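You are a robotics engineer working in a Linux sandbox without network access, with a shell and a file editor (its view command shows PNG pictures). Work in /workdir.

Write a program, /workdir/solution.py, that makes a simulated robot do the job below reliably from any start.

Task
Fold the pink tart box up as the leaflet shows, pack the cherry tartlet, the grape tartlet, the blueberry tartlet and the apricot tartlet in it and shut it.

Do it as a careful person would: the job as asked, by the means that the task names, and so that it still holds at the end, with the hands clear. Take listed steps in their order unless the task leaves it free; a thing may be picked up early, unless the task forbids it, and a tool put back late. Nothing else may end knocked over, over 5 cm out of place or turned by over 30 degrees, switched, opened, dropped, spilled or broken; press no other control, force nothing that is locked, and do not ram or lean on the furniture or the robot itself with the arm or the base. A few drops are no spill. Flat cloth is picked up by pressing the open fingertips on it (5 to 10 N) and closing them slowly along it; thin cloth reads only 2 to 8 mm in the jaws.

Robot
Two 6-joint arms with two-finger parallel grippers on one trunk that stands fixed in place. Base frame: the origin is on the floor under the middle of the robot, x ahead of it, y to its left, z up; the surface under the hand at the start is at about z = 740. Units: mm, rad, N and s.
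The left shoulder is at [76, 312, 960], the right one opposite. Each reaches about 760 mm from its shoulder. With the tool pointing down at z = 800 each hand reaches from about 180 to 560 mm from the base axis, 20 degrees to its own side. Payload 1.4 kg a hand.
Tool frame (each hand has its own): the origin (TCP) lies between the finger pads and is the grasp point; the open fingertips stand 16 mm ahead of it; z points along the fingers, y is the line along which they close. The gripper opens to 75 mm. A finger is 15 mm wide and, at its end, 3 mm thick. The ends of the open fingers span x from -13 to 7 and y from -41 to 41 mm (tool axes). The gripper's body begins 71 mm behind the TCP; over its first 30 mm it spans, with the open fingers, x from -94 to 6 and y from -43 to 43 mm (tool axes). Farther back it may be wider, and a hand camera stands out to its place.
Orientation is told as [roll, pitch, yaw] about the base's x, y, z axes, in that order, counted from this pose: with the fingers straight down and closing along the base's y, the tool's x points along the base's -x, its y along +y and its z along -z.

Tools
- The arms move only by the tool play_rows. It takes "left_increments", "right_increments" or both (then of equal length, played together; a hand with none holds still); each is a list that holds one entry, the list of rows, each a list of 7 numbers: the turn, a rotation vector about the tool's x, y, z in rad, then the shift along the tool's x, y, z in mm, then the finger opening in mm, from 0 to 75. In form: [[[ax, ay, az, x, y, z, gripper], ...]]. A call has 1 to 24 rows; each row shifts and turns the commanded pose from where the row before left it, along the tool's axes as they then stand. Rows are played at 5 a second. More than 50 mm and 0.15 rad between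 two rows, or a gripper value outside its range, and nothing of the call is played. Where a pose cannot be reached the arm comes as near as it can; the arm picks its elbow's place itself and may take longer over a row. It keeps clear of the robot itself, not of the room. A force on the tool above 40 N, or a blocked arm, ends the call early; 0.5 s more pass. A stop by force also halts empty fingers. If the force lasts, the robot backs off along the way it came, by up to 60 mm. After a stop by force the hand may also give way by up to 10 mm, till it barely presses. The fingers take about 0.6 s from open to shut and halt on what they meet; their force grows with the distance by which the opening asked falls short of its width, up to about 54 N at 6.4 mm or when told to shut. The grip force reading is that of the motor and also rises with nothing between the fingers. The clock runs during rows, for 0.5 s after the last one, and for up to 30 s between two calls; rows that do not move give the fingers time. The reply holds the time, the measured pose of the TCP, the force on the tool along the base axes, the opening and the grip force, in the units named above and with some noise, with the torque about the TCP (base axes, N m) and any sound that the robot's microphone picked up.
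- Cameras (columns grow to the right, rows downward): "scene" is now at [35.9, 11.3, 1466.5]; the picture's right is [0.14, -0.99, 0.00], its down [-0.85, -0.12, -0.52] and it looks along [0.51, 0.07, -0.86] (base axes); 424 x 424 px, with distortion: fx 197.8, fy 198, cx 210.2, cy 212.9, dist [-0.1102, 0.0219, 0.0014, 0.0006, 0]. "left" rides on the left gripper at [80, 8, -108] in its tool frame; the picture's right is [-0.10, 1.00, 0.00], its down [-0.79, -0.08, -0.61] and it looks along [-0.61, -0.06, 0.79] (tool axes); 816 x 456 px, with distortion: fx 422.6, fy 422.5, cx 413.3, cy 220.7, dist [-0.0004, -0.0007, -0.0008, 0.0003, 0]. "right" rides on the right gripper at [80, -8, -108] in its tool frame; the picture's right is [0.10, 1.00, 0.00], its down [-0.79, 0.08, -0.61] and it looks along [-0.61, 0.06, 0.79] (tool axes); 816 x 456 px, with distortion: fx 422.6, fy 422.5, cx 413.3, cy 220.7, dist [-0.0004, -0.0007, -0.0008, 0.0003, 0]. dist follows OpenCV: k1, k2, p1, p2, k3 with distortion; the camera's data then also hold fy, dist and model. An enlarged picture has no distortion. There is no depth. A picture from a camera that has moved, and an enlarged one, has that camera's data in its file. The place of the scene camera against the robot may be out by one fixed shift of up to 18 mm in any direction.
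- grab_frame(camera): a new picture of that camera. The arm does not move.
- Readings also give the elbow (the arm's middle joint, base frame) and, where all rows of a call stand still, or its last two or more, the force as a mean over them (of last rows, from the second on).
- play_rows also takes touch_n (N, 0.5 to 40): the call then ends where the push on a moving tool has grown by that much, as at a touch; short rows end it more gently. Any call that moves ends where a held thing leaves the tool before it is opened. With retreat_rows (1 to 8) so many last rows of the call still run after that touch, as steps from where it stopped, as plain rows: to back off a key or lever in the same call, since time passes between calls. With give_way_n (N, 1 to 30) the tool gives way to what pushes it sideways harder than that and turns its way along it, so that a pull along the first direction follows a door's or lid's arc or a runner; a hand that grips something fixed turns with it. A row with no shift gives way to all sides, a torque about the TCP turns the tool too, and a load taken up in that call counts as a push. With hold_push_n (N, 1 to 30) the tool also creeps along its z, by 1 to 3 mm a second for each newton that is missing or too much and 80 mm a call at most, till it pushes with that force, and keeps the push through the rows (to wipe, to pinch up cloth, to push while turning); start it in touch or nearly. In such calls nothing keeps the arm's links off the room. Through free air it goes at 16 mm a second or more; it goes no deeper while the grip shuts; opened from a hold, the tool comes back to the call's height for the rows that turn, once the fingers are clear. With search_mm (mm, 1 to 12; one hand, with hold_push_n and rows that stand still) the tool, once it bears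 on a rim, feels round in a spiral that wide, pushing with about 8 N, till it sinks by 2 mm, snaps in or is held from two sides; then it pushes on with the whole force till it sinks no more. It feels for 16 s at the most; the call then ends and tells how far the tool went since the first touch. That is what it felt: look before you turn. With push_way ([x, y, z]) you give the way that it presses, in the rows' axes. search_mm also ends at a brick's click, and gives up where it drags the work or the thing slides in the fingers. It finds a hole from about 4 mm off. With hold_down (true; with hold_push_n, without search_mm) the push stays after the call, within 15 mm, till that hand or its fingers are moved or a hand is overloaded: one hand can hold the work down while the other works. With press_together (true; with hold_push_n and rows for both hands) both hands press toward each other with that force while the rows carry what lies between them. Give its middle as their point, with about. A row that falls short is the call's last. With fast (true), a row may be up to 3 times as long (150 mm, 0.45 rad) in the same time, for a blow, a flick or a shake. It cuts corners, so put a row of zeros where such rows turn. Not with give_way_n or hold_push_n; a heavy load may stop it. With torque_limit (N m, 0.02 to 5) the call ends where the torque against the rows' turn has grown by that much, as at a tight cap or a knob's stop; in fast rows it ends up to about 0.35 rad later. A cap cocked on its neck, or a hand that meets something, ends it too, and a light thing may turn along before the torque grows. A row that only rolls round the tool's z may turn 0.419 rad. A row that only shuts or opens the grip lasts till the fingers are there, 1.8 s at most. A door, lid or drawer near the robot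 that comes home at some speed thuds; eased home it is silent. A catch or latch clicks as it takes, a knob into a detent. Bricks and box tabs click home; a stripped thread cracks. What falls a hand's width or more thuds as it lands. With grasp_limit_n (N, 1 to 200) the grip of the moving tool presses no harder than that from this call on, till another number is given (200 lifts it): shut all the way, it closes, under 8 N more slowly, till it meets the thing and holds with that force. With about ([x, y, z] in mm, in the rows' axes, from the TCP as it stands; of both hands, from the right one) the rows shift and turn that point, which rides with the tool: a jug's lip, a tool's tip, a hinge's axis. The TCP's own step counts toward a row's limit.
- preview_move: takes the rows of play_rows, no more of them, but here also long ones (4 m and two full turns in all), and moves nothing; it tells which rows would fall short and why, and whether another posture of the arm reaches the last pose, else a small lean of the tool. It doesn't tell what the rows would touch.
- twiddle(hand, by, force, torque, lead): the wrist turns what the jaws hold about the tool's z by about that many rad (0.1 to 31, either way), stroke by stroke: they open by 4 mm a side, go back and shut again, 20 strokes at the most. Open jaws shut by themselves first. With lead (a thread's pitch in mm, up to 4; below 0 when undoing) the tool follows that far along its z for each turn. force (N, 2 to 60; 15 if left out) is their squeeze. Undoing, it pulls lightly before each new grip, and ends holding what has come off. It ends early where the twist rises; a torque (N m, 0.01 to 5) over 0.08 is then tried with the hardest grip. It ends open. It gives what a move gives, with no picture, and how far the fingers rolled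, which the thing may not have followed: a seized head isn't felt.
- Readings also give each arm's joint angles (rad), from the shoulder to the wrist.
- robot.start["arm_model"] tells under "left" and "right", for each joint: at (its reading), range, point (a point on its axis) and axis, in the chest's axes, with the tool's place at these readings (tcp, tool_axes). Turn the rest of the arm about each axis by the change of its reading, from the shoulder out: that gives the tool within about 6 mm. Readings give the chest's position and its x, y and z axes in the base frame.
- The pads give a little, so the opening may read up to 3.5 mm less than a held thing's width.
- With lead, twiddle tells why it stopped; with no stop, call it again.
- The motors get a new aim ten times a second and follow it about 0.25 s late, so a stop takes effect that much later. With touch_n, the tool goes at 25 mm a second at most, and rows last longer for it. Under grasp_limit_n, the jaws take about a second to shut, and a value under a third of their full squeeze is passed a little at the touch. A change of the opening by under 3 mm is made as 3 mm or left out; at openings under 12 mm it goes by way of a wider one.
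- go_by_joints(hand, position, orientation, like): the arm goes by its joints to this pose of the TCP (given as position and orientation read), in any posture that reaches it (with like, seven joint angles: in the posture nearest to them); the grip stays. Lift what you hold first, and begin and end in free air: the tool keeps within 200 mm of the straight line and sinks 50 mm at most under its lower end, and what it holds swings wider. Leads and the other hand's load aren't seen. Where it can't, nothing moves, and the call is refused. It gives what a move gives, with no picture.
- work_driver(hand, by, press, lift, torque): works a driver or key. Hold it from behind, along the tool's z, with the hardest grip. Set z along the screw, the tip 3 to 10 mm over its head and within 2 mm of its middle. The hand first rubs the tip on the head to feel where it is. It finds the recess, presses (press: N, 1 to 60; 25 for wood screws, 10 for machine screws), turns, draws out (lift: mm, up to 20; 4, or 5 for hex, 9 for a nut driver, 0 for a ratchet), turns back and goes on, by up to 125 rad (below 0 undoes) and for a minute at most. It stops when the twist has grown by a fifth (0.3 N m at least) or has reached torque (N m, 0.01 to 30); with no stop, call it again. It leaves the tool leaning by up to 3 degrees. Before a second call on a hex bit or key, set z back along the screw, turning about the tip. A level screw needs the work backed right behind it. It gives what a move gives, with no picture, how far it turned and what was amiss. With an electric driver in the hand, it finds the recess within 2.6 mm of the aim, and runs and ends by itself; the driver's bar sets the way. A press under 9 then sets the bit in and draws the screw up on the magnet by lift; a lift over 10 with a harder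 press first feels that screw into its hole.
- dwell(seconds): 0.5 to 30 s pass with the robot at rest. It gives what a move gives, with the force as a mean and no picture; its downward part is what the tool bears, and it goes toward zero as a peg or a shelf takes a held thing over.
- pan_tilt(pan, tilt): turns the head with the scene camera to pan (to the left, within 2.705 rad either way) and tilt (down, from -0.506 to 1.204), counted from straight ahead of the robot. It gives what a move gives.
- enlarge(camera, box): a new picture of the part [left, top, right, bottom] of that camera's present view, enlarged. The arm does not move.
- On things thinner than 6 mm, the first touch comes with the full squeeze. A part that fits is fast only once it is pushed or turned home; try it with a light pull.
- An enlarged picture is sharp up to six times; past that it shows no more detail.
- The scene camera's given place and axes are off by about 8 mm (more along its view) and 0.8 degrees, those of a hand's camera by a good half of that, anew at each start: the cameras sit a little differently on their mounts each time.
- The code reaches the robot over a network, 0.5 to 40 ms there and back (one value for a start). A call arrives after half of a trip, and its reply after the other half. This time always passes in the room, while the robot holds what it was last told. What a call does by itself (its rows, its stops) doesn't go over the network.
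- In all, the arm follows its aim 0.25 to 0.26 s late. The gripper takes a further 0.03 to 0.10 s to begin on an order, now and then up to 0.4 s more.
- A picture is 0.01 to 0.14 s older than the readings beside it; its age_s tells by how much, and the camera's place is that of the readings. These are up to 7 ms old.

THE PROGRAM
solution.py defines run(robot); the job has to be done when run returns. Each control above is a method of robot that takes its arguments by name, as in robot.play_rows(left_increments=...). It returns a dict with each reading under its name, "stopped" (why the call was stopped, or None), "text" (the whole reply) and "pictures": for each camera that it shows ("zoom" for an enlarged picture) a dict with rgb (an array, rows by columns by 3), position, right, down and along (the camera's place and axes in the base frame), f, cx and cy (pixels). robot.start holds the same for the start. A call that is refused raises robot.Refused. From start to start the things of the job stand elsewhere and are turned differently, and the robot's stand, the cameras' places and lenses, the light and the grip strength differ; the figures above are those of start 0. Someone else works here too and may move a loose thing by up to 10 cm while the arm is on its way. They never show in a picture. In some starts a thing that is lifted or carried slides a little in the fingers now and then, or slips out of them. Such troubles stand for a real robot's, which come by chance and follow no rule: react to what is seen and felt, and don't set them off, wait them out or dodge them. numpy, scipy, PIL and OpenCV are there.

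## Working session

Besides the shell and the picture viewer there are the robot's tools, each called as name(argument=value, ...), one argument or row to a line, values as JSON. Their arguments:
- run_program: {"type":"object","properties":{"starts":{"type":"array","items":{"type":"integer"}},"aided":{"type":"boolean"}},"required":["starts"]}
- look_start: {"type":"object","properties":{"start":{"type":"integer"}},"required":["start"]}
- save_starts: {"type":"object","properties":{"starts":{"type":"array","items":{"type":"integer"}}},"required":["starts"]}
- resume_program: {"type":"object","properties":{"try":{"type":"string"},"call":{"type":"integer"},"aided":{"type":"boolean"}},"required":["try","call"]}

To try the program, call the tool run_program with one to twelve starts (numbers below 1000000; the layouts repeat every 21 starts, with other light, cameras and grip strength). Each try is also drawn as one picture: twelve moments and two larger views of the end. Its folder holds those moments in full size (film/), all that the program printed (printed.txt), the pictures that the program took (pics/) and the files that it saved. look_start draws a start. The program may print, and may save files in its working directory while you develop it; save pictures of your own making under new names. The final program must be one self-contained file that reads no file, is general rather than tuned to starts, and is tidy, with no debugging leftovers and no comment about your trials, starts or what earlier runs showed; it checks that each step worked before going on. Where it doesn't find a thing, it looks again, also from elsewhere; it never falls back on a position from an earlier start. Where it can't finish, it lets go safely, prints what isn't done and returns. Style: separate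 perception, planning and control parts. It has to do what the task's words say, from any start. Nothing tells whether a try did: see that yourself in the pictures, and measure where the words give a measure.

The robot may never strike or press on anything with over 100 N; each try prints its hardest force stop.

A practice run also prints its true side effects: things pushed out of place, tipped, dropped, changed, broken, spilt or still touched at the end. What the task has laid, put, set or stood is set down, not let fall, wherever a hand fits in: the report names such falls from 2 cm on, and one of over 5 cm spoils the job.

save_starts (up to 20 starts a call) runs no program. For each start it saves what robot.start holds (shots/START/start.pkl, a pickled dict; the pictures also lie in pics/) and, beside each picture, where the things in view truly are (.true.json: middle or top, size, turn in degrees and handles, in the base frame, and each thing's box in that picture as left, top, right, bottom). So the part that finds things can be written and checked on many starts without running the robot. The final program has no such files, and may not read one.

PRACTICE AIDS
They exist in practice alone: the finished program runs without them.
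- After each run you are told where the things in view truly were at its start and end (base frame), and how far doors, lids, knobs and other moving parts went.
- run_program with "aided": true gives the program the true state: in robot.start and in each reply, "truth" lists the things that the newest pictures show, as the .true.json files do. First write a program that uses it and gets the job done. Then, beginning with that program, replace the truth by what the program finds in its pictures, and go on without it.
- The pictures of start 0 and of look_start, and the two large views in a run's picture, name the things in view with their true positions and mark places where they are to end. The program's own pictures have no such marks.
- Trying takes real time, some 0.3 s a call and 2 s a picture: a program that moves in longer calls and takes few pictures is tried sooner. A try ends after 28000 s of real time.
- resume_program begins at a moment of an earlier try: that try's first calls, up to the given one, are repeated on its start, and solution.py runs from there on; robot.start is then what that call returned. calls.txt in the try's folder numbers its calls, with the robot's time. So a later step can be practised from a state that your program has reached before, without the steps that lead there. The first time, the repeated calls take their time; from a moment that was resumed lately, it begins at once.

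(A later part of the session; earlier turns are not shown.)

```bash
cd /workdir && cat src/b_perception.py
```

```text
# ======================================================================================
# Perception
# ======================================================================================

class Camera:
    """A picture with its lens.  The pose's axes are right, down and along."""

    def __init__(self, picture):
        self.rgb = np.asarray(picture["rgb"])
        self.focal = vec(picture["f"], picture.get("fy") or picture["f"])
        self.centre = vec(picture["cx"], picture["cy"])
        dist = picture.get("dist")
        self.dist = np.zeros(5) if dist is None else vec(*dist)
        self.given = pose(axes(picture["along"], picture["right"]), picture["position"])
        self.pose = self.given

    def project(self, points):
        local = (points - self.pose[:3, 3]) @ self.pose[:3, :3]
        depth = np.maximum(local[..., 2], 1.0)
        x, y = local[..., 0] / depth, local[..., 1] / depth
        k1, k2, p1, p2, k3 = self.dist
        r2 = np.minimum(x * x + y * y, 4.0)
        gain = 1 + r2 * (k1 + r2 * (k2 + r2 * k3))
        bent = np.stack([x * gain + 2 * p1 * x * y + p2 * (r2 + 2 * x * x),
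                         y * gain + p1 * (r2 + 2 * y * y) + 2 * p2 * x * y], -1)
        return bent * self.focal + self.centre

    def slopes(self, points):
        """Pixels per mm of each point's motion along x, y and z."""
        at = self.project(points)
        return np.stack([self.project(points + 0.1 * axis) - at for axis in np.eye(3)], -1) / 0.1

    def shows(self, pixels, border=3):
        height, width = self.rgb.shape[:2]
        return ((pixels > border) & (pixels < vec(width, height) - 1 - border)).all(-1)


def sample(image, pixels, order=1):
    return map_coordinates(image, [pixels[..., 1], pixels[..., 0]], order=order, mode="nearest")


def image_normals(slopes, tangents, outward):
    along = unit(np.einsum("nij,nj->ni", slopes, tangents))
    normals = along[:, ::-1] * [1, -1]
    return normals * np.sign((normals * np.einsum("nij,nj->ni", slopes, outward)).sum(1))[:, None]


def find_drops(image, pixels, normals, reach, blocked=None):
    """Along each normal, within its reach: where the image falls most steeply, and by how much."""
    steps = np.arange(-np.ceil(reach.max()) - 1.5, np.ceil(reach.max()) + 1.6, 0.5)
    lines = pixels[:, None] + normals[:, None] * steps[:, None]
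    beside = 1.5 * normals[:, None, ::-1] * [1, -1]
    profile = (sample(image, lines - beside) + sample(image, lines) + sample(image, lines + beside)) / 3
    drops, steps = profile[:, :-4] - profile[:, 4:], steps[2:-2]
    if blocked is not None:
        drops = drops * (1 - sample(blocked, lines[:, 2:-2], 0))
    favour = np.clip(1 - 0.5 * (steps / (reach[:, None] + 0.5)) ** 2, 0, 1) * (np.abs(steps) <= reach[:, None])
    best = np.clip((drops * favour).argmax(1), 1, len(steps) - 2)
    before, peak, after = (drops[np.arange(len(best)), best + k] for k in (-1, 0, 1))
    shift = np.clip(0.5 * (before - after) / np.minimum(before - 2 * peak + after, -1e-6), -1, 1)
    return steps[best] + 0.5 * shift, np.where(peak >= np.maximum(before, after), peak, 0.0)


def points_along(a, b, spacing, inset=1.5):
    length = np.linalg.norm(b - a)
    count = int((length - 2 * inset) / spacing + 0.6)
    shares = (inset + (np.arange(count) + 0.5) / max(count, 1) * (length - 2 * inset)) / length
    return a + shares[:, None] * (b - a)


def make_edge_points():
    """Points on the blank's cut edges and creases: place, direction, outward normal, panel, edge, kind."""
    rows = []

    def add(name, a, b, outward, crease):
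        for point in points_along(a, b, 5.0):
            rows.append((*point, CARD / 2, *unit(b - a), 0, *outward, 0, list(PANELS).index(name), add.edge, crease))
        add.edge += 1

    add.edge = 0
    for panel in PANELS.values():
        for a, b in panel.cuts:
            normal = unit(b - a)[::-1] * [1, -1]
            add(panel.name, a, b, normal * np.sign(normal @ (a - panel.middle)), 0)
        if panel.parent:
            a, b = (vec(*p, 0) - panel.pivot for p in panel.outline[[0, -1]])
            a, b = (panel.pivot[:2] + panel.axis[:2] * (p @ panel.axis) for p in (a, b))
            normal = panel.axis[1::-1] * [1, -1]
            add(panel.name, a, b, normal * np.sign(normal @ (a - panel.middle)), 1)
    for slot in SLOTS:
        for a, b in zip(slot, slot[1:]):
            add("base", a, b, unit(slot[:4].mean(0) - (a + b) / 2), 0)
    rows = np.array(rows)
    return rows[:, :3], rows[:, 3:6], rows[:, 6:9], rows[:, 9].astype(int), rows[:, 10].astype(int), rows[:, 11] > 0


EDGE_AT, EDGE_ALONG, EDGE_OUT, EDGE_PANEL, EDGE_ID, EDGE_IS_CREASE = make_edge_points()
MOVED_BY = np.array([[hinge in lineage(name) for hinge in HINGES] for name in PANELS])
PARENT_OF = np.array([list(PANELS).index(panel.parent or "base") for panel in PANELS.values()])


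def moved_by(creases):
    """Which panels these creases move."""
    return MOVED_BY[:, [HINGES.index(crease) for crease in creases]].any(1)


def panels_hit(poses, eye, points):
    """For each panel and sight line: how far behind the point the line meets the panel (nan: not at all)."""
    behind = np.full((len(PANELS), len(points)), np.nan)
    for i, (name, panel) in enumerate(PANELS.items()):
        rotation, origin = poses[name][:3, :3], poses[name][:3, 3]
        start, ends = (eye - origin) @ rotation, (points - origin) @ rotation
        ways = unit(ends - start)
        travel = (CARD / 2 - start[2]) / np.where(np.abs(ways[:, 2]) < 1e-6, 1e-6, ways[:, 2])
        hit = (panel.outside(start + ways * travel[:, None]) < 0) & (travel > 0)
        behind[i, hit] = (travel - np.linalg.norm(ends - start, axis=1))[hit]
    return behind


def visible_edges(poses, eye):
    """The box's edge points that an eye sees with card on their inner side and something else outside."""
    placed = np.array(list(poses.values()))
    rotations = placed[EDGE_PANEL, :3, :3]
    points = np.einsum("nij,nj->ni", rotations, EDGE_AT) + placed[EDGE_PANEL, :3, 3]
    along, outward = (np.einsum("nij,nj->ni", rotations, v) for v in (EDGE_ALONG, EDGE_OUT))
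    view = unit(eye - points)
    facing = (rotations[:, :, 2] * view).sum(1)
    cut_shows = ((outward * view).sum(1) > 0.15) & ~EDGE_IS_CREASE
    across = unit(cross(along, view))
    across *= np.sign((across * outward).sum(1))[:, None]
    parent_inward = np.einsum("nij,nj->ni", placed[PARENT_OF[EDGE_PANEL], :3, :3], EDGE_OUT)
    on_skyline = (parent_inward * across).sum(1) < 0.05
    points = points + CARD / 2 * np.where(EDGE_IS_CREASE[:, None], across, np.sign(facing)[:, None] * rotations[:, :, 2])
    own = np.arange(len(PANELS))[:, None] == EDGE_PANEL
    before = np.where(own, np.nan, panels_hit(poses, eye, points - 1.5 * across))
    beyond = np.where(own, np.nan, panels_hit(poses, eye, points + 2.0 * across))
    hidden = (before < -2.5).any(0) | (beyond < -2.5).any(0)
    against_card = (beyond > -2.5).any(0)
    usable = (np.abs(facing) > 0.2) & ~hidden & (cut_shows | ~against_card) & (on_skyline | ~EDGE_IS_CREASE)
    return np.flatnonzero(usable), points[usable], along[usable], across[usable]


def finger_edges(opening):
    """Points, directions and outward normals of the fingers' outline as their own camera sees it."""
    pieces = [((6.5, 2.36, 13.3), (6.5, 6.37, -9.3), 8, EY), ((6.5, 6.97, -12.3), (6.5, 23.56, -52), 10, EY),
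              ((6.5, 0.9, 14.26), (6.5, 2.1, 14.26), 3, EZ)]
    if opening > 50:
        pieces += [((-8.68, 0, 12.26), (-19.25, 0, 0.1), 5, -EY), ((-20.25, 0, -1.9), (-42.23, 0, -35), 8, -EY)]
    rows = [np.r_[(point + EY * opening / 2) * side, np.subtract(b, a) * side, outward * side]
            for side in (vec(1, 1, 1), vec(1, -1, 1)) for a, b, count, outward in pieces
            for point in np.linspace(a, b, count)]
    return np.split(np.array(rows), 3, axis=1)


def card_brightness(rgb):
    """An image in which the pink card is brighter than the table, its own cut edges and the robot."""
    rgb = rgb.astype(np.float32)
    return cv2.GaussianBlur(rgb[..., 2] - 0.45 * rgb[..., 1], (0, 0), 0.8)


def robot_shapes(tool, joints, opening):
    """Convex pieces that enclose one arm, as (corners, padding)."""
    def block(xs, ys, zs):
        return apply(tool, [(x, y, z) for x in xs for y in ys for z in zs])

    shapes = [(block((-94, 6), (-48, 48), (-101, -60)), 3), (apply(tool, [(-44, 0, -95), (-44, 0, -175)]), 35),
              (apply(tool, [(-20, 0, -125), (80, 0, -120)]), 14), (apply(tool, [(80, 0, -110)]), 24),
              (joints[4:6], 50), (joints[3:5], 55), (joints[2:4], 50), (joints[1:3], 55)]
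    for s in (1, -1):
        finger = [(7, 0, 15), (-8, 0, 15), (7, 3, 15), (-8, 3, 15), (7, 0, -62), (7, 27, -62), (-70, 0, -62), (-70, 27, -62)]
        shapes.append((apply(tool, (finger + EY * opening / 2) * [1, s, 1]), 2))
    return shapes


def paint_shapes(camera, shapes):
    mask = np.zeros(camera.rgb.shape[:2], np.uint8)
    for corners, padding in shapes:
        cloud = (corners[:, None] + padding * np.vstack([np.eye(3), -np.eye(3), unit(np.indices((2, 2, 2)).reshape(3, -1).T - 0.5)])).reshape(-1, 3)
        depth = (cloud - camera.pose[:3, 3]) @ camera.pose[:3, 2]
        if (depth > 15).sum() >= 3:
            pixels = np.clip(camera.project(cloud[depth > 15]), -8000, 8000).astype(np.int32)
            cv2.fillConvexPoly(mask, cv2.convexHull(pixels), 1)
    return mask


def top_view(camera, corner, size, scale, height=TABLE):
    """The picture laid onto a level plane: rows run along x from the corner, columns along y."""
    grid = np.indices((size[0] // scale, size[1] // scale)).transpose(1, 2, 0) * scale + corner
    pixels = camera.project(np.dstack([grid, np.full(grid.shape[:2], height)])).astype(np.float32)
    return cv2.remap(camera.rgb, pixels[..., 0], pixels[..., 1], cv2.INTER_LINEAR).astype(np.float32)


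def find_blank(camera):
    """Place and turn of the flat blank on the table, and how well a pink patch there has its shape (up to 1)."""
    corner, scale, half = vec(-250, -1000), 4, 95
    view = top_view(camera, corner, (1300, 2000), scale)
    pinkness = np.log(view + 8) @ np.float32([1, -2, 1])
    masks = [(pinkness > level).astype(np.float32) for level in (0.0, 0.07, 0.15)]
    found = []
    for yaw in np.radians(np.arange(-180, 180, 4)):
        shape = np.zeros((2 * half + 1, 2 * half + 1), np.float32)
        for panel in PANELS.values():
            cv2.fillPoly(shape, [np.round(panel.outline @ turn(EZ * yaw)[:2, :2].T / scale + half).astype(np.int32)[:, ::-1]], 1)
        ring = cv2.dilate(shape, np.ones((13, 13))) - shape
        for mask in masks:
            _, score, _, (column, row) = cv2.minMaxLoc(cv2.matchTemplate(mask, shape / shape.sum() - ring / ring.sum(), cv2.TM_CCORR))
            found.append((score, *(corner + scale * (vec(row, column) + half)), yaw))
    score, *place = max(found)
    return place, score


WOBBLE = vec(0.0015, 0.0015, 0.002, 0.003, 0.003, 0.003)
WOBBLE_REACH = 0.8


class Tracker:
    """Kalman filter over the arms' and cameras' errors and the box's place and crease angles."""

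    def __init__(self, chains):
        self.chains = chains
        spreads = {"head": [12] * 3 + [0.012] * 3, "box": [20, 20, 0.1, 0.0005, 0.0005, 0.05], "creases": [0.002] * len(HINGES)}
        for hand in HANDS:
            spreads.update({(hand, "joints"): [0.03] * 6, (hand, "wobble"): WOBBLE,
                            (hand, "base"): [8, 8, 5, 0.015, 0.015, 0.002], (hand, "mount"): [4] * 3 + [0.007] * 3})
        ends = np.cumsum([len(spread) for spread in spreads.values()])
        self.part = {key: np.arange(end - len(spread), end) for (key, spread), end in zip(spreads.items(), ends)}
        self.cov = np.diag(np.concatenate(list(spreads.values())) ** 2)
        self.x = np.zeros(len(self.cov))
        self.x[self.part["box"][2]] = TABLE
        self.seen_at = {hand: np.zeros(6) for hand in HANDS}

    def get(self, *key):
        return self.x[self.part[key if len(key) > 1 else key[0]]]

    # ---- what is believed ----

    def box(self):
        values = self.get("box")
        return pose(turn(EZ * values[5]) @ turn([*values[3:5], 0]), values[:3])

    def angles(self):
        return dict(zip(HINGES, self.get("creases")))

    def panels(self):
        return fold(self.box(), self.angles())

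    def arm_errors(self, hand, q):
        """The arm's true base pose, and what to add to its joint readings near posture q."""
        base = self.get(hand, "base")
        lasting = np.exp(-np.linalg.norm(q - self.seen_at[hand]) / WOBBLE_REACH)
        return (pose(position=base[:3]) @ turn_about(self.chains[hand].points[0], base[3:]),
                self.get(hand, "joints") + lasting * self.get(hand, "wobble"))

    def links(self, hand, q):
        base, offsets = self.arm_errors(hand, q)
        tool, points, directions = self.chains[hand].links(q + offsets)
        return base @ tool, apply(base, points), directions @ base[:3, :3].T

    def solve(self, hand, goal, near):
        """Joint readings at which the tool truly stands at a pose, and the miss."""
        base, offsets = self.arm_errors(hand, near)
        q, miss = self.chains[hand].solve(np.linalg.inv(base) @ goal, near + offsets)
        return q - self.arm_errors(hand, q - offsets)[1], miss

    def mount(self, hand):
        s = 1 if hand == "left" else -1
        error = self.get(hand, "mount")
        return pose(turn(error[3:]) @ axes((-0.609, -0.06 * s, 0.791), (-0.097 * s, 0.995, 0)), vec(80, 8 * s, -108) + error[:3])

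    def place(self, camera, source, q=None):
        """Set a camera's pose to the believed one; return the filter's entries that move it, and their twists."""
        if source == "head":
            error = self.get("head")
            camera.pose = pose(position=error[:3]) @ turn_about(camera.given[:3, 3], error[3:]) @ camera.given
            return self.part["head"], rigid_twists(camera.pose[:3, 3])
        tool, points, directions = self.links(source, q)
        camera.pose = tool @ self.mount(source)
        joints = hinge_twist(points, directions)
        return (np.concatenate([self.part[source, key] for key in ("joints", "wobble", "base", "mount")]),
                np.vstack([joints, joints, rigid_twists(points[0]), rigid_twists(camera.pose[:3, 3], tool[:3, :3])]))

    # ---- what has been done ----

    def reset(self, index, value, spread):
        self.x[index] = value
        self.cov[index, :] = self.cov[:, index] = 0
        self.cov[index, index] = np.square(spread)

    def expect(self, crease, angle, spread):
        self.reset(self.part["creases"][HINGES.index(crease)], angle, spread)

    def box_may_move(self, shift, twist, by=(0, 0, 0)):
        index = self.part["box"][[0, 1, 5]]
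        self.x[index] += by
        self.cov[index, index] += np.square([shift, shift, twist])

    def arm_moved(self, hand, q):
        lasting = np.exp(-np.linalg.norm(q - self.seen_at[hand]) / WOBBLE_REACH) * 0.9
        index = self.part[hand, "wobble"]
        self.x[index] *= lasting
        self.cov[index, :] *= lasting
        self.cov[:, index] *= lasting
        self.cov[index, index] += (1 - lasting ** 2) * WOBBLE ** 2
        self.seen_at[hand] = q.copy()

    # ---- what is seen ----

    def update(self, measure, reaches):
        """Iterated, robust update.  measure(reach, cov) gives rows of (jacobian, miss, spread, weight)."""
        prior, information = self.x.copy(), np.linalg.inv(self.cov)
        total = information
        for reach in reaches:
            jacobian, miss, spread, weight = measure(reach)
            step = np.zeros_like(prior)
            for scale in (max(1.0, reach / 2), max(1.0, reach / 4), max(1.0, reach / 8)):
                left = (miss - jacobian @ step) / spread
                weights = weight / (spread * scale) ** 2 / (1 + (left / (1.5 * scale)) ** 2) ** 2
                total = information + jacobian.T @ (jacobian * weights[:, None])
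                step = np.linalg.solve(total, jacobian.T @ (weights * miss) - information @ (self.x - prior))
            self.x = self.x + step
        self.cov = np.linalg.inv(total)
        self.cov = (self.cov + self.cov.T) / 2
        return np.abs(miss - jacobian @ step) < 2.5 * spread

    def see_fingers(self, camera, hand, opening):
        """Find how the hand's camera sits from the outline of its own fingers."""
        darkness = -cv2.GaussianBlur(camera.rgb.astype(np.float32).mean(2), (0, 0), 0.7)
        points, along, outward = finger_edges(opening)

        def measure(reach):
            camera.pose = self.mount(hand)
            slopes = camera.slopes(points)
            normals = image_normals(slopes, along, outward)
            miss, drop = find_drops(darkness, camera.project(points), normals, np.full(len(points), reach))
            pull = np.einsum("ni,nij->nj", normals, slopes)
            jacobian = np.zeros((len(points), len(self.x)))
            jacobian[:, self.part[hand, "mount"]] = -np.hstack([pull, cross(points, pull)]) @ rigid_twists(camera.pose[:3, 3]).T
            return jacobian, miss, np.full(len(points), 0.5), 0.5 * (drop > 15)

        return self.update(measure, (35, 25, 15, 8, 4, 2, 2)).mean()

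    def edges_in_view(self, camera, poses, blocked, panels):
        """Of the chosen panels' edge points that the camera sees: index, place, pixel, normal, slopes and depth."""
        index, points, along, outward = visible_edges(poses, camera.pose[:3, 3])
        pixels = camera.project(points)
        depth = (points - camera.pose[:3, 3]) @ camera.pose[:3, 2]
        keep = panels[EDGE_PANEL[index]] & camera.shows(pixels) & (depth > 30) & (sample(blocked, pixels, 0) == 0)
        slopes = camera.slopes(points[keep])
        return index[keep], points[keep], pixels[keep], image_normals(slopes, along[keep], outward[keep]), slopes, depth[keep]

    def choose(self, camera, blocked, candidates):
        """Of several settings of some creases, the one whose edges the picture bears out best, and how well."""
        image, scores = card_brightness(camera.rgb), []
        for candidate in candidates:
            poses = fold(self.box(), {**self.angles(), **candidate})
            index, _, pixels, normals, _, depth = self.edges_in_view(camera, poses, blocked, moved_by(candidate))
            drop = find_drops(image, pixels, normals, 0.8 + 0.7 * camera.focal[0] / depth, blocked)[1] if len(index) else depth
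            scores.append((np.minimum(drop / 14, 1) - 0.4).sum())
        self.last_scores = np.array(scores)
        best = np.convolve(scores, [0.25, 0.5, 0.25], "same").argmax()
        return candidates[best], scores[best]

    def see_box(self, camera, source, q, blocked, ignore=()):
        """Fit the box's edges in a picture.  Returns the share and number of the edge points in view that fit."""
        image = card_brightness(camera.rgb)
        doubt = self.cov.copy()
        last = {}

        def measure(reach):
            entries, twists = self.place(camera, source, q)
            poses = self.panels()
            index, points, pixels, normals, slopes, depth = self.edges_in_view(camera, poses, blocked, ~moved_by(ignore))
            jacobian = np.zeros((len(index), len(self.x)))
            if len(index) == 0:
                last.update(index=index, found=np.zeros(0, bool), pixels=pixels, normals=pixels, miss=depth)
                return jacobian, depth, depth, depth
            pull = np.einsum("ni,nij->nj", normals, slopes)
            lines = np.hstack([pull, cross(points, pull)])
            creases = np.array([hinge_twist(apply(poses[name], PANELS[name].pivot), poses[name][:3, :3] @ PANELS[name].axis)
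                                for name in HINGES])
            jacobian[:, entries] = -lines @ twists.T
            jacobian[:, self.part["box"]] = lines @ rigid_twists(poses["base"][:3, 3]).T
            jacobian[:, self.part["creases"]] = lines @ creases.T * MOVED_BY[EDGE_PANEL[index]]
            spread = np.hypot(0.4, np.where(EDGE_IS_CREASE[index], 0.6, 0.25) * camera.focal[0] / depth)
            unsure = np.sqrt(np.einsum("ni,ij,nj->n", jacobian, doubt, jacobian))
            miss, drop = find_drops(image, pixels, normals, np.minimum(3 * unsure + 3 * spread, reach + spread), blocked)
            found = drop > 6
            crowd = np.bincount(EDGE_ID[index], found)[EDGE_ID[index]]
            last.update(index=index, found=found, pixels=pixels, normals=normals, miss=miss)
            return jacobian, miss, spread, found / (1 + crowd / 4)

        fits = self.update(measure, (70, 45, 30, 20, 12, 7, 4, 2, 2)) & last["found"]
        self.place(camera, source, q)
        self.last_fit = dict(last, fits=fits)
        return fits.sum() / max(len(fits), 1), fits.sum()


class Eyes:
    """Takes the pictures and keeps the tracker up to date with them."""

    def __init__(self, robot, arms, tracker):
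        self.robot, self.arms, self.tracker = robot, arms, tracker
        self.wide = None

    def turn_head(self, point):
        self.robot.pan_tilt(pan=float(np.arctan2(point[1], point[0])), tilt=1.05)

    def wide_view(self):
        self.wide = Camera(self.robot.grab_frame(camera="scene")["pictures"]["scene"])
        self.tracker.place(self.wide, "head")
        return self.wide

    def see_blank(self):
        """Find the flat blank anew.  Returns whether it was found."""
        place, score = find_blank(self.wide_view())
        if score < 0.45:
            return False
        self.tracker.reset(self.tracker.part["box"][[0, 1, 5]], place, [15, 15, 0.05])
        self.look_from_head((0, -70, 0), 300)
        return self.look_from_head((0, 20, 0))[0] > 0.5

    def zoom(self, point, radius):
        """The head's enlarged view of what lies within a radius of a point."""
        half = max(36, radius * self.wide.focal[0] / ((point - self.wide.pose[:3, 3]) @ self.wide.pose[:3, 2]))
        middle = np.clip(self.wide.project(point), half, len(self.wide.rgb) - 1 - half)
        box = [int(v) for v in (*(middle - half), *(middle + half))]
        camera = Camera(self.robot.enlarge(camera="scene", box=box)["pictures"]["zoom"])
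        self.tracker.place(camera, "head")
        return camera

    def hand_view(self, hand):
        camera = Camera(self.robot.grab_frame(camera=hand)["pictures"][hand])
        self.tracker.arm_moved(hand, self.arms[hand].q)
        self.tracker.place(camera, hand, self.arms[hand].q)
        return camera

    def robot_mask(self, camera, source):
        shapes = []
        for hand, arm in self.arms.items():
            own = robot_shapes(*self.tracker.links(hand, arm.q)[:2], arm.opening)
            shapes += own if hand != source else own[:1] + own[-2:]
        return paint_shapes(camera, shapes)

    def fit(self, camera, source, candidates=()):
        """Update the box from a picture.  Candidates are possible settings of creases whose angles are open."""
        tracker, q = self.tracker, None if source == "head" else self.arms[source].q
        blocked = self.robot_mask(camera, source)
        if candidates:
            doubt = tracker.cov.copy()
            tracker.see_box(camera, source, q, blocked, ignore=candidates[0])
            tracker.cov = doubt
            for crease, angle in tracker.choose(camera, blocked, candidates)[0].items():
                tracker.expect(crease, angle, 0.04)
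        return tracker.see_box(camera, source, q, blocked)

    def look(self, hand, candidates=()):
        return self.fit(self.hand_view(hand), hand, candidates)

    def look_from_head(self, point=(0, 0, 0), radius=190, candidates=()):
        return self.fit(self.zoom(apply(self.tracker.box(), point), radius), "head", candidates)

    def check_mount(self, hand):
        camera = self.hand_view(hand)
        self.tracker.see_fingers(camera, hand, self.arms[hand].opening)
        self.tracker.place(camera, hand, self.arms[hand].q)
        return self.fit(camera, hand)
```

```bash
cd /workdir && cat dev/brief.py dev/dry.py dev/marg.py dev/mont.py; ls runs | tail -8; ls runs/034_start12 runs/034_start12/film
```

```text
"""one line per stroke: python3 dev/brief.py RUN"""
import sys,re,glob
for d in sorted(glob.glob(f'/workdir/runs/{sys.argv[1]}*')):
    print('#####',d.split('/')[-1]); line=''
    for l in open(d+'/out.txt'):
        l=l.rstrip()
        if l.startswith('#'):
            w=l.split(); g=re.findall(r' g(\d+/\d+)',l); line+=f" {w[1]}[{g[-1] if g else ''}]"+l.split('|')[1].rstrip()
        elif l.startswith('  look'):
            w=l.split(); sus=float(w[2])<0.6
            if 'score' in l or sus or '=' in l: line+=f" -> {w[0][4:]} "+' '.join(w[5:] if not sus else w[2:]).replace('score','s'); print(line); line=''
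        else:
            if line: print(line); line=''
            print(l[:170])
"""Kinematic dry run of solution.py: python3 dev/dry.py START"""
import sys,os,json,pickle,runpy,numpy as np
from scipy.spatial.transform import Rotation
def truth_of(n):
    t=json.load(open(f'/workdir/shots/{n}/pics/000_scene.true.json'))
    return t if isinstance(t,list) else [v for v in t.values() if isinstance(v,list)][0]
class Fake:
    class Refused(Exception): pass
    dry=True
    def __init__(s,n,G):
        s.G=G; s.start=pickle.load(open(f'/workdir/shots/{n}/start.pkl','rb')); s.start['truth']=truth_of(n); s.start['truth']+=[dict(name=v,now=0.) for v in ('pink tart box '+x for x in G['TN'].values()) if v not in [t['name'] for t in s.start['truth']]]
        s.ch={h:G['Chain'](s.start,h) for h in G['HANDS']}; s.q={h:c.zero.copy() for h,c in s.ch.items()}
        s.cmd={h:s.ch[h].forward(s.q[h]) for h in s.q}; s.op={h:75. for h in s.q}; s.t=0
    def reply(s):
        r=dict(s.start); r['clock']=s.t
        for h in s.q:
            T=s.ch[h].forward(s.q[h]); r[h+'_position']=T[:3,3].tolist(); r[h+'_orientation']=Rotation.from_matrix(T[:3,:3]@s.G['POINTING_DOWN']).as_euler('xyz').tolist()
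            r[h+'_joint angles']=np.insert(s.q[h],2,0).tolist(); r[h+'_opening']=s.op[h]
        r['pictures']=dict(r['pictures'],zoom=r['pictures']['scene']); r['stopped']=None
        return r
    def play_rows(s,**k):
        for h in s.q:
            rows=k.get(h+'_increments')
            if rows:
                assert 1<=len(rows[0])<=24
                for row in rows[0]:
                    assert np.linalg.norm(row[:3])<=0.15 and np.linalg.norm(row[3:6])<=50 and 0<=row[6]<=75,row
                    s.cmd[h]=s.cmd[h]@s.G['pose'](s.G['turn'](row[:3]),row[3:6]); s.q[h]=s.ch[h].solve(s.cmd[h],s.q[h])[0]; s.op[h]=max(row[6],40*(k.get("grasp_limit_n")==20))
                n=len(rows[0])
        s.t+=0.5+0.2*n
        return s.reply()
    def go_by_joints(s,hand,position,orientation,like):
        s.q[hand]=np.delete(like,2); s.cmd[hand]=s.ch[hand].forward(s.q[hand]); s.t+=3; return s.reply()
    def __getattr__(s,n): return lambda **k: s.reply()
if __name__=='__main__':
    os.makedirs('/workdir/tmp/dry',exist_ok=True); os.chdir('/workdir/tmp/dry')
    G=runpy.run_path('/workdir/solution.py')
    for n in sys.argv[1:]:
        if os.path.exists('out.txt'): os.remove('out.txt')
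        F=Fake(int(n),G); b=[t for t in F.start['truth'] if t['name']=='pink tart box'][0]['centre']; G['run'].__globals__['find_blank']=lambda c:([b[0],b[1],0],1)
        try: G['run'](F); print(n,'ok',round(F.t),'s')
        except G['Failed'] as e:
            import traceback; print(n,'FAILED',e,[f.lineno for f in traceback.extract_tb(e.__traceback__)], traceback.extract_tb(e.__traceback__)[2].line[:150])
"""joint margins of plans: exec after import"""
import sys,runpy,pickle,numpy as np
sys.path.insert(0,'/workdir/dev'); import dry
G=runpy.run_path('/workdir/solution.py'); globals().update(G); del print
np.set_printoptions(precision=2,suppress=True,linewidth=200)
F=dry.Fake(3,G); J=Job(F); M=J.motion; T=J.tracker
def setbox(x,y,yaw=0): T.x[T.part['box'][[0,1,5]]]=[x,y,np.radians(yaw)]
def margin(hand,steps):
    """least joint margin (with the push), the joint, least x of the hand's parts"""
    ch=M.arms[hand].chain; q=None; worst=(9,0); lx=999
    for s in steps:
        q0,miss=T.solve(hand,s.tool,ch.guess(s.tool) if q is None else q)
        if q is None: q0,miss=T.solve(hand,s.tool,(q0+np.pi)%(2*np.pi)-np.pi)
        q=q0
        if miss>1: return 'far'
        c=q+ch.torques(q,s.push[:3],TIP,s.push[3:])/STIFFNESS
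        m=np.minimum(np.minimum(q,c)-ch.low,ch.high-np.maximum(q,c)); worst=min(worst,(round(m.min(),2),int(m.argmin())))
        lx=min(lx,min(p[:,0].min()-r for p,r in robot_shapes(ch.forward(c),ch.links(c)[1],s.opening or 0)[:4]))
    return f'{worst[0]:.2f}j{worst[1]}x{lx:.0f}'
BOXES=[(398,-190,0),(385,-200,5),(410,-200,-5),(410,-180,5),(385,-180,-5)]
def over(hand,plan,label=''):
    o=[]
    for b in BOXES: setbox(*b); o.append(margin(hand,plan()))
    print(label,*o)
import sys,glob,numpy as np
from PIL import Image, ImageDraw
def mont(fs,cols,out,scale=1.0,label=True):
    ims=[Image.open(f).convert('RGB') for f in fs]
    w=int(max(i.width for i in ims)*scale); h=int(max(i.height for i in ims)*scale)
    rows=(len(ims)+cols-1)//cols
    M=Image.new('RGB',(w*cols,h*rows))
    for k,(i,f) in enumerate(zip(ims,fs)):
        i=i.resize((int(i.width*scale),int(i.height*scale)),Image.LANCZOS)
        if label: 
            d=ImageDraw.Draw(i); t=f.split('/')[-1][:-4]; d.rectangle([0,0,6*len(t)+4,12],fill='black'); d.text((2,0),t,fill='yellow')
        M.paste(i,((k%cols)*w,(k//cols)*h))
    M.save(out)
if __name__=='__main__':
    # mont.py run pattern cols [scale] [from] [to] [out]
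    a=sys.argv
    run=sorted(glob.glob(f'/workdir/runs/{a[1]}*'))[0]
    fs=sorted(glob.glob(f'{run}/pics/*{a[2]}*.png'),key=lambda f:int(f.split('/')[-1].split('_')[0]))
    lo=int(a[5]) if len(a)>5 else 1; hi=int(a[6]) if len(a)>6 else 99999
    fs=[f for f in fs if lo<=int(f.split('/')[-1].split('_')[0])<=hi]
    print([f.split('/')[-1][:-4] for f in fs])
    mont(fs,int(a[3]),'/workdir/tmp/'+(a[7] if len(a)>7 else 'a')+'.png',float(a[4]) if len(a)>4 else 1)
030_start12
030_start3
031_start12
031_start3
032_start12
033_start12
034_start12
034_start3
runs/034_start12:
calls.txt
cp109.pkl
cp154.pkl
cp187.pkl
cp207.pkl
cp31.pkl
film
film.png
log.pkl
look0005.pkl
look0006.pkl
look0008.pkl
look0010.pkl
look0012.pkl
look0015.pkl
look0021.pkl
look0022.pkl
look0025.pkl
look0027.pkl
look0029.pkl
look0031.pkl
look0036.pkl
look0042.pkl
look0047.pkl
look0052.pkl
look0057.pkl
look0062.pkl
look0068.pkl
look0071.pkl
look0077.pkl
look0082.pkl
look0087.pkl
look0092.pkl
look0097.pkl
look0102.pkl
look0108.pkl
look0113.pkl
look0126.pkl
look0139.pkl
look0141.pkl
look0154.pkl
look0158.pkl
look0164.pkl
look0170.pkl
look0176.pkl
look0182.pkl
look0187.pkl
look0191.pkl
o0005_head.jpg
o0006_head.jpg
o0008_right.jpg
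o0010_right.jpg
o0012_right.jpg
o0015_right.jpg
o0021_head.jpg
o0022_head.jpg
o0025_left.jpg
o0027_left.jpg
o0029_left.jpg
o0031_left.jpg
o0036_right.jpg
o0042_right.jpg
o0047_right.jpg
o0052_right.jpg
o0057_right.jpg
o0062_right.jpg
o0068_right.jpg
o0071_right.jpg
o0077_right.jpg
o0082_right.jpg
o0087_right.jpg
o0092_right.jpg
o0097_right.jpg
o0102_right.jpg
o0108_right.jpg
o0113_left.jpg
o0126_left.jpg
o0139_left.jpg
o0141_left.jpg
o0154_left.jpg
o0158_right.jpg
o0164_right.jpg
o0170_right.jpg
o0176_right.jpg
o0182_right.jpg
o0187_right.jpg
o0191_left.jpg
out.txt
pics
printed.txt
solution.py

runs/034_start12/film:
00_0s.png
01_18s.png
02_42s.png
03_59s.png
04_84s.png
05_103s.png
06_137s.png
07_166s.png
08_206s.png
09_245s.png
10_306s.png
11_354s.png
```

View /workdir/runs/034_start12/film.png

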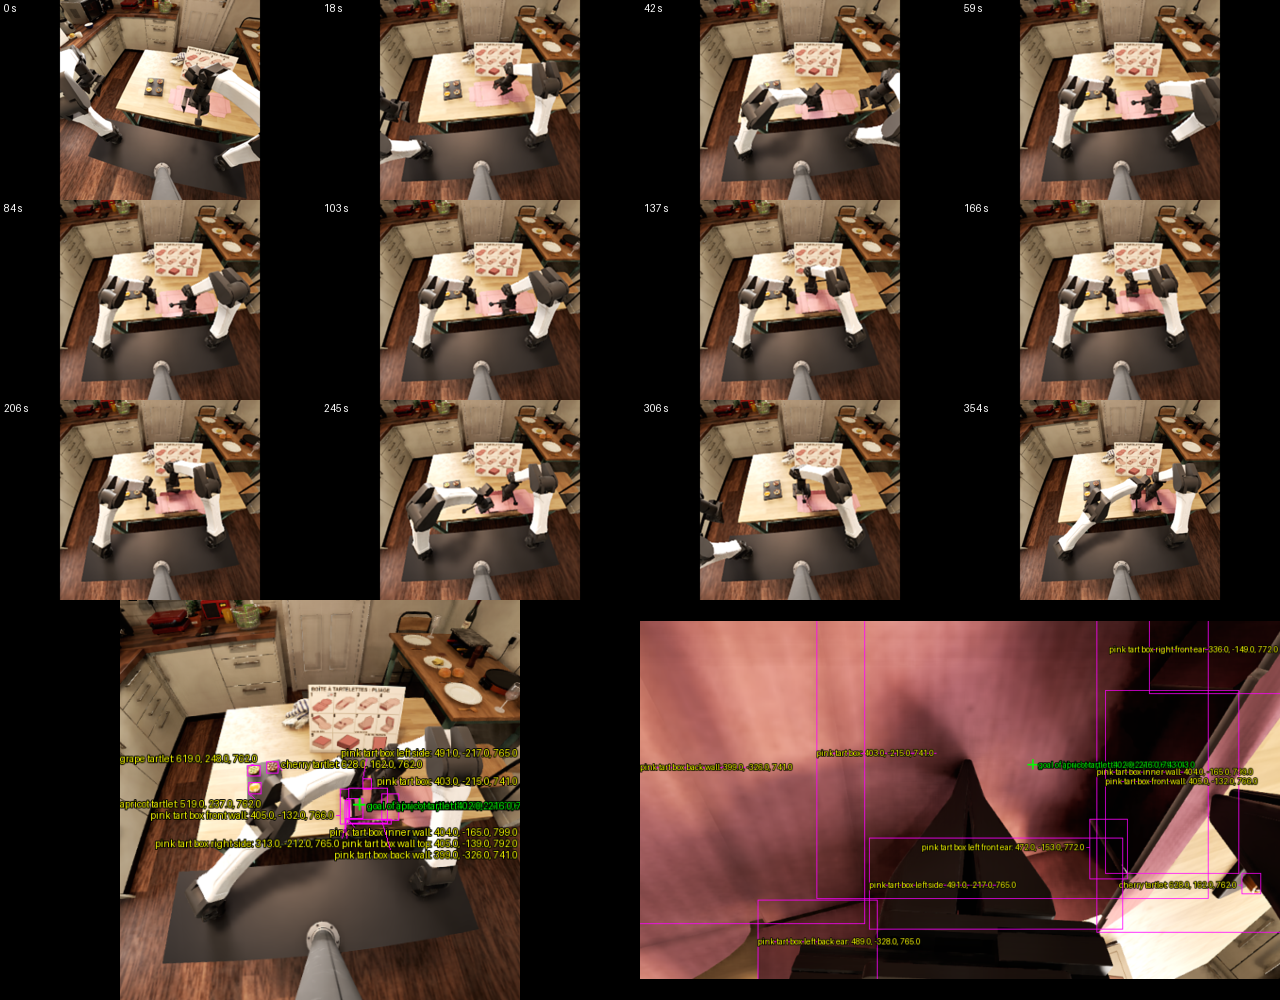

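```bash
cd /workdir && python3 dev/brief.py 034_start12 | tail -32 | cut -c1-260; cat runs/034_start12/printed.txt | head -20; ls tmp | head -50
```

```text
##### 034_start12
== CP 31 t=48 prep | (396,-183,2)y-1
 prise[56/16] NS=1 prise[48/5] NS=45 leave[75/0] (397,-183,2)y0 NS=15 -> #42 NS=15/15 s
 lift[47/4] (398,-183,1)y0 NS=58 leave[75/0] (399,-183,2)y0 NS=30 -> #47 NS=30/30 s
 lift[54/5] (398,-183,1)y0 NS=79 leave[75/0] (398,-183,2)y0 NS=37 -> #52 NS=37/37 s
 lift[50/4] (399,-183,1)y0 NS=90 leave[75/0] (399,-183,2)y0 NS=43 -> #57 NS=43/43 s
 lift[40/0] NS=112 leave[75/0] (399,-183,2)y0 NS=56 -> #62 NS=55/56 s
 flatten[24/4] NS=136 NFE=-4 NBE=-4 flatten[75/0] (399,-183,2)y0 NS=79 NFE=-1 NBE=-1 -> #68 NS=79/79 s
 prise[45/16] (399,-184,1)y0 FS=42 leave[75/0] (399,-184,2)y0 FS=12 -> #77 FS=12/12 s
 lift[51/5] FS=66 leave[75/0] (399,-184,2)y0 FS=30 -> #82 FS=30/30 s
 lift[46/5] FS=77 leave[75/0] (399,-184,2)y0 FS=36 -> #87 FS=35/36 s
 lift[45/6] FS=84 leave[75/0] (398,-184,2)y0 FS=40 -> #92 FS=40/40 s
 lift[42/0] FS=96 leave[75/0] (398,-184,2)y0 FS=47 -> #97 FS=46/47 s
 lift[33/0] FS=118 leave[75/0] (398,-184,2)y0 FS=58 -> #102 FS=58/58 s
 flatten[24/5] FS=135 FFE=-2 FBE=-2 flatten[75/0] (398,-184,2)y0 FS=78 -> #108 FS=78/78 s
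== CP 109 t=209 sides | (398,-183,2)y0 NS=79 FS=78 FFE=-1 FBE=-1
 hold[0/43] (398,-183,1)y0 turn_ear[0/42] turn_ear[0/42] NFE=5 turn_ear[0/42] NS=86 NFE=8 turn_ear[0/42] NS=93 NFE=13 turn_ear[0/42] NS=96 NFE=19 turn_ear[0/42] (398,-183,2)y0 NS=96 turn_ear[0/42] (398,-183,2)y0t1 NS=101 front=-2 rim=2 turn_ear[0/42] (398,-183
 turn_ear[0/42] turn_ear[0/42] NFE=11 turn_ear[0/42] NFE=12 turn_ear[0/42] NS=90 NFE=19 turn_ear[0/42] NS=91 NFE=33 turn_ear[0/42] NS=90 NFE=60 turn_ear[0/42] NFE=84 turn_ear[0/43] NS=82 NFE=104 turn_ear[0/42] NFE=117 turn_ear[0/42] NS=80 NFE=134 turn_ear[0/42
 -> #141 0.41 14 err(4,-2,0)
 turn_ear[0/42] turn_ear[0/42] FFE=3 turn_ear[0/41] FFE=13 turn_ear[0/43] FS=86 FFE=24 turn_ear[0/42] FFE=48 turn_ear[0/42] FFE=65 turn_ear[0/42] FS=81 FFE=86 turn_ear[0/42] FS=79 FFE=100 turn_ear[0/42] FS=76 FFE=113 turn_ear[0/42] FS=70 FFE=125 turn_ear[0/43]
== CP 154 t=262 ears | (399,-183,1)y0 NS=78 FS=70 NFE=67 FFE=63 FBE=-1
 prise[46/0] (408,-193,2)y-3 NS=79 FS=80 NFE=64 FFE=59 leave[75/0] (404,-196,2)y-2 NS=77 FS=78 NFE=66 FFE=50 -> #164 rim=-0/-0 inner=-0/0 s
 prise[48/0] (404,-193,2)y-2 rim=3 -> #170 rim=3/3 inner=-0/-1 s
 prise[43/0] rim=4 -> #176 rim=5/4 inner=-0/0 s
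 prise[47/8] (404,-200,2)y-2 rim=22 inner=27 leave[75/0] (403,-210,2)y-2 rim=4 inner=7 -> #182 rim=5/4 inner=7/7 s
 lift[55/4] rim=29 inner=36 leave[75/0] (402,-215,2)y-2 rim=8 inner=12 -> #187 rim=8/8 inner=12/12 s
== CP 187 t=327 inner | (402,-215,2)y-2 NS=77 FS=78 NFE=66 FFE=50 FBE=-1 rim=8 inner=12
 hold[0/37] (402,-215,1)y-2 -> #191 0.50 45 err(4,-0,-0)
 roll_front[0/42] roll_front[0/42] roll_front[6/0] rim=12 inner=16 roll_front[12/0] (402,-215,1)y-2 front=13 rim=23 inner=29 roll_front[18/0] FS=74 FFE=52 front=23 rim=25 inner=30 roll_front[24/0] NS=73 FS=69 NFE=70 FFE=66 front=43 rim=26 roll_front[30/0] NS=7
== CP 207 t=354 roll | (403,-215,1)y-2 NS=72 FS=72 NFE=132 FFE=131 FBE=-1 front=100 rim=40 inner=29
END 207 354.3 (403,-215,1)y-2 NS=72 FS=72 NFE=132 FFE=131 FBE=-1 front=100 rim=40 inner=29
a.png
b.png
cal.pkl
dry
scenes0.png
scenes1.png
t.py
```

```bash
cd /workdir && grep -A22 "CP 187" runs/034_start12/out.txt | cut -c1-170; cat dev/blk.py
```

```text
== CP 187 t=327 inner | (402,-215,2)y-2 NS=77 FS=78 NFE=66 FFE=50 FBE=-1 rim=8 inner=12 
#189 hold r[-0 -38 3] e[-0 -3 0] F[-0 -2 23] g0/37 | (402,-215,1)y-2 
  look#191 l 0.50 45 err(4,-0,-0) 
#192 roll_front l[1 206 4] e[1 0 1] F[-0 -0 2] g0/42 | 
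#193 roll_front l[3 182 5] e[3 0 2] F[-4 4 2] g0/42 | 
#194 roll_front l[3 182 11] e[3 6 -5] F[6 1 -1] g6/0 | rim=12 inner=16 
#195 roll_front l[5 156 47][5 166 41] e[5 -3 3] F[7 1 -2] g12/0 | (402,-215,1)y-2 front=13 rim=23 inner=29 
#196 roll_front l[3 145 59][3 159 49] e[3 3 -1] F[6 0 -2] g18/0 | FS=74 FFE=52 front=23 rim=25 inner=30 
#197 roll_front l[-3 121 73][-3 140 57] e[-3 -4 2] F[5 -0 -1] g24/0 | NS=73 FS=69 NFE=70 FFE=66 front=43 rim=26 
#198 roll_front l[-10 104 74][-10 127 54] e[-10 -2 -1] F[3 0 1] g30/0 | NS=71 NFE=79 FFE=78 front=63 rim=21 inner=24 
#199 roll_front l[-8 84 74][-8 110 49] e[-8 -4 -1] F[-4 4 4] g36/0 | NFE=86 FFE=85 front=80 
#200 roll_front l[-6 72 71][-5 99 42] e[-5 -3 3] F[-4 4 7] g39/1 | NFE=98 FFE=99 front=91 
#201 roll_front l[-3 63 65][-3 92 34] e[-3 -4 5] F[-7 7 9] g43/1 | FS=72 NFE=113 FFE=112 front=97 rim=28 inner=29 
#202 roll_front l[-4 58 61][-4 90 38] e[-4 -3 9] F[-6 9 12] g40/1 | NFE=123 FFE=125 front=99 rim=34 
#203 roll_front l[-3 59 60][-3 91 45] e[-3 -0 16] F[-9 11 16] g36/0 | NFE=130 FFE=127 front=100 rim=35 
#204 roll_front l[-5 57 59][-4 87 53] e[-5 -3 23] F[-9 12 22] g31/0 | FFE=128 rim=37 
#205 roll_front l[-5 56 59][-4 81 59] e[-4 -8 30] F[-9 8 21] g25/0 | FFE=130 rim=38 
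#206 roll_front l[-3 57 60][-3 76 59] e[-3 -14 35] F[-6 -1 20] g19/0 | NFE=131 
#207 roll_front l[-3 57 60][-3 67 59] e[-3 -21 37] F[-5 -3 19] g10/0 | (403,-215,1)y-2 NS=72 FFE=131 rim=40 
== CP 207 t=354 roll | (403,-215,1)y-2 NS=72 FS=72 NFE=132 FFE=131 FBE=-1 front=100 rim=40 inner=29 
END 207 354.3 (403,-215,1)y-2 NS=72 FS=72 NFE=132 FFE=131 FBE=-1 front=100 rim=40 inner=29 
import sys,pickle,numpy as np,runpy
from scipy.spatial.transform import Rotation as Ro
np.set_printoptions(precision=2,suppress=True)
G=runpy.run_path('src/a_geometry.py'); D=np.diag([-1.,1,-1])
def P(p,o):
    T=np.eye(4); T[:3,:3]=Ro.from_euler('xyz',o).as_matrix()@D; T[:3,3]=p; return T
st=pickle.load(open('shots/3/start.pkl','rb')); C={h:G['Chain'](st,h) for h in ('left','right')}
rows=[]
for run in sys.argv[1:]:
    L=pickle.load(open(f'runs/{run}/log.pkl','rb')); cmd={}; prev={}
    for i,(n,k,e) in enumerate(L):
        if n=='go_by_joints': cmd[k['hand']]=P(k['position'],k['orientation'])
        if n=='play_rows':
            for h in ('left','right'):
                if k.get(h+'_increments'):
                    for r in k[h+'_increments'][0]:
                        T=np.eye(4); T[:3,:3]=Ro.from_rotvec(r[:3]).as_matrix(); T[:3,3]=r[3:6]; cmd[h]=cmd[h]@T
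                    q=np.delete(e[h+'_joint angles'],2); qc=C[h].solve(cmd[h],q)[0]
                    rows.append((np.abs(qc-q).max(),run,i+1,np.round(qc-q,2),'STOP' if e['stopped'] else ''))
rows.sort(key=lambda r:-r[0])
for r in rows[:22]: print(*r[1:])
```

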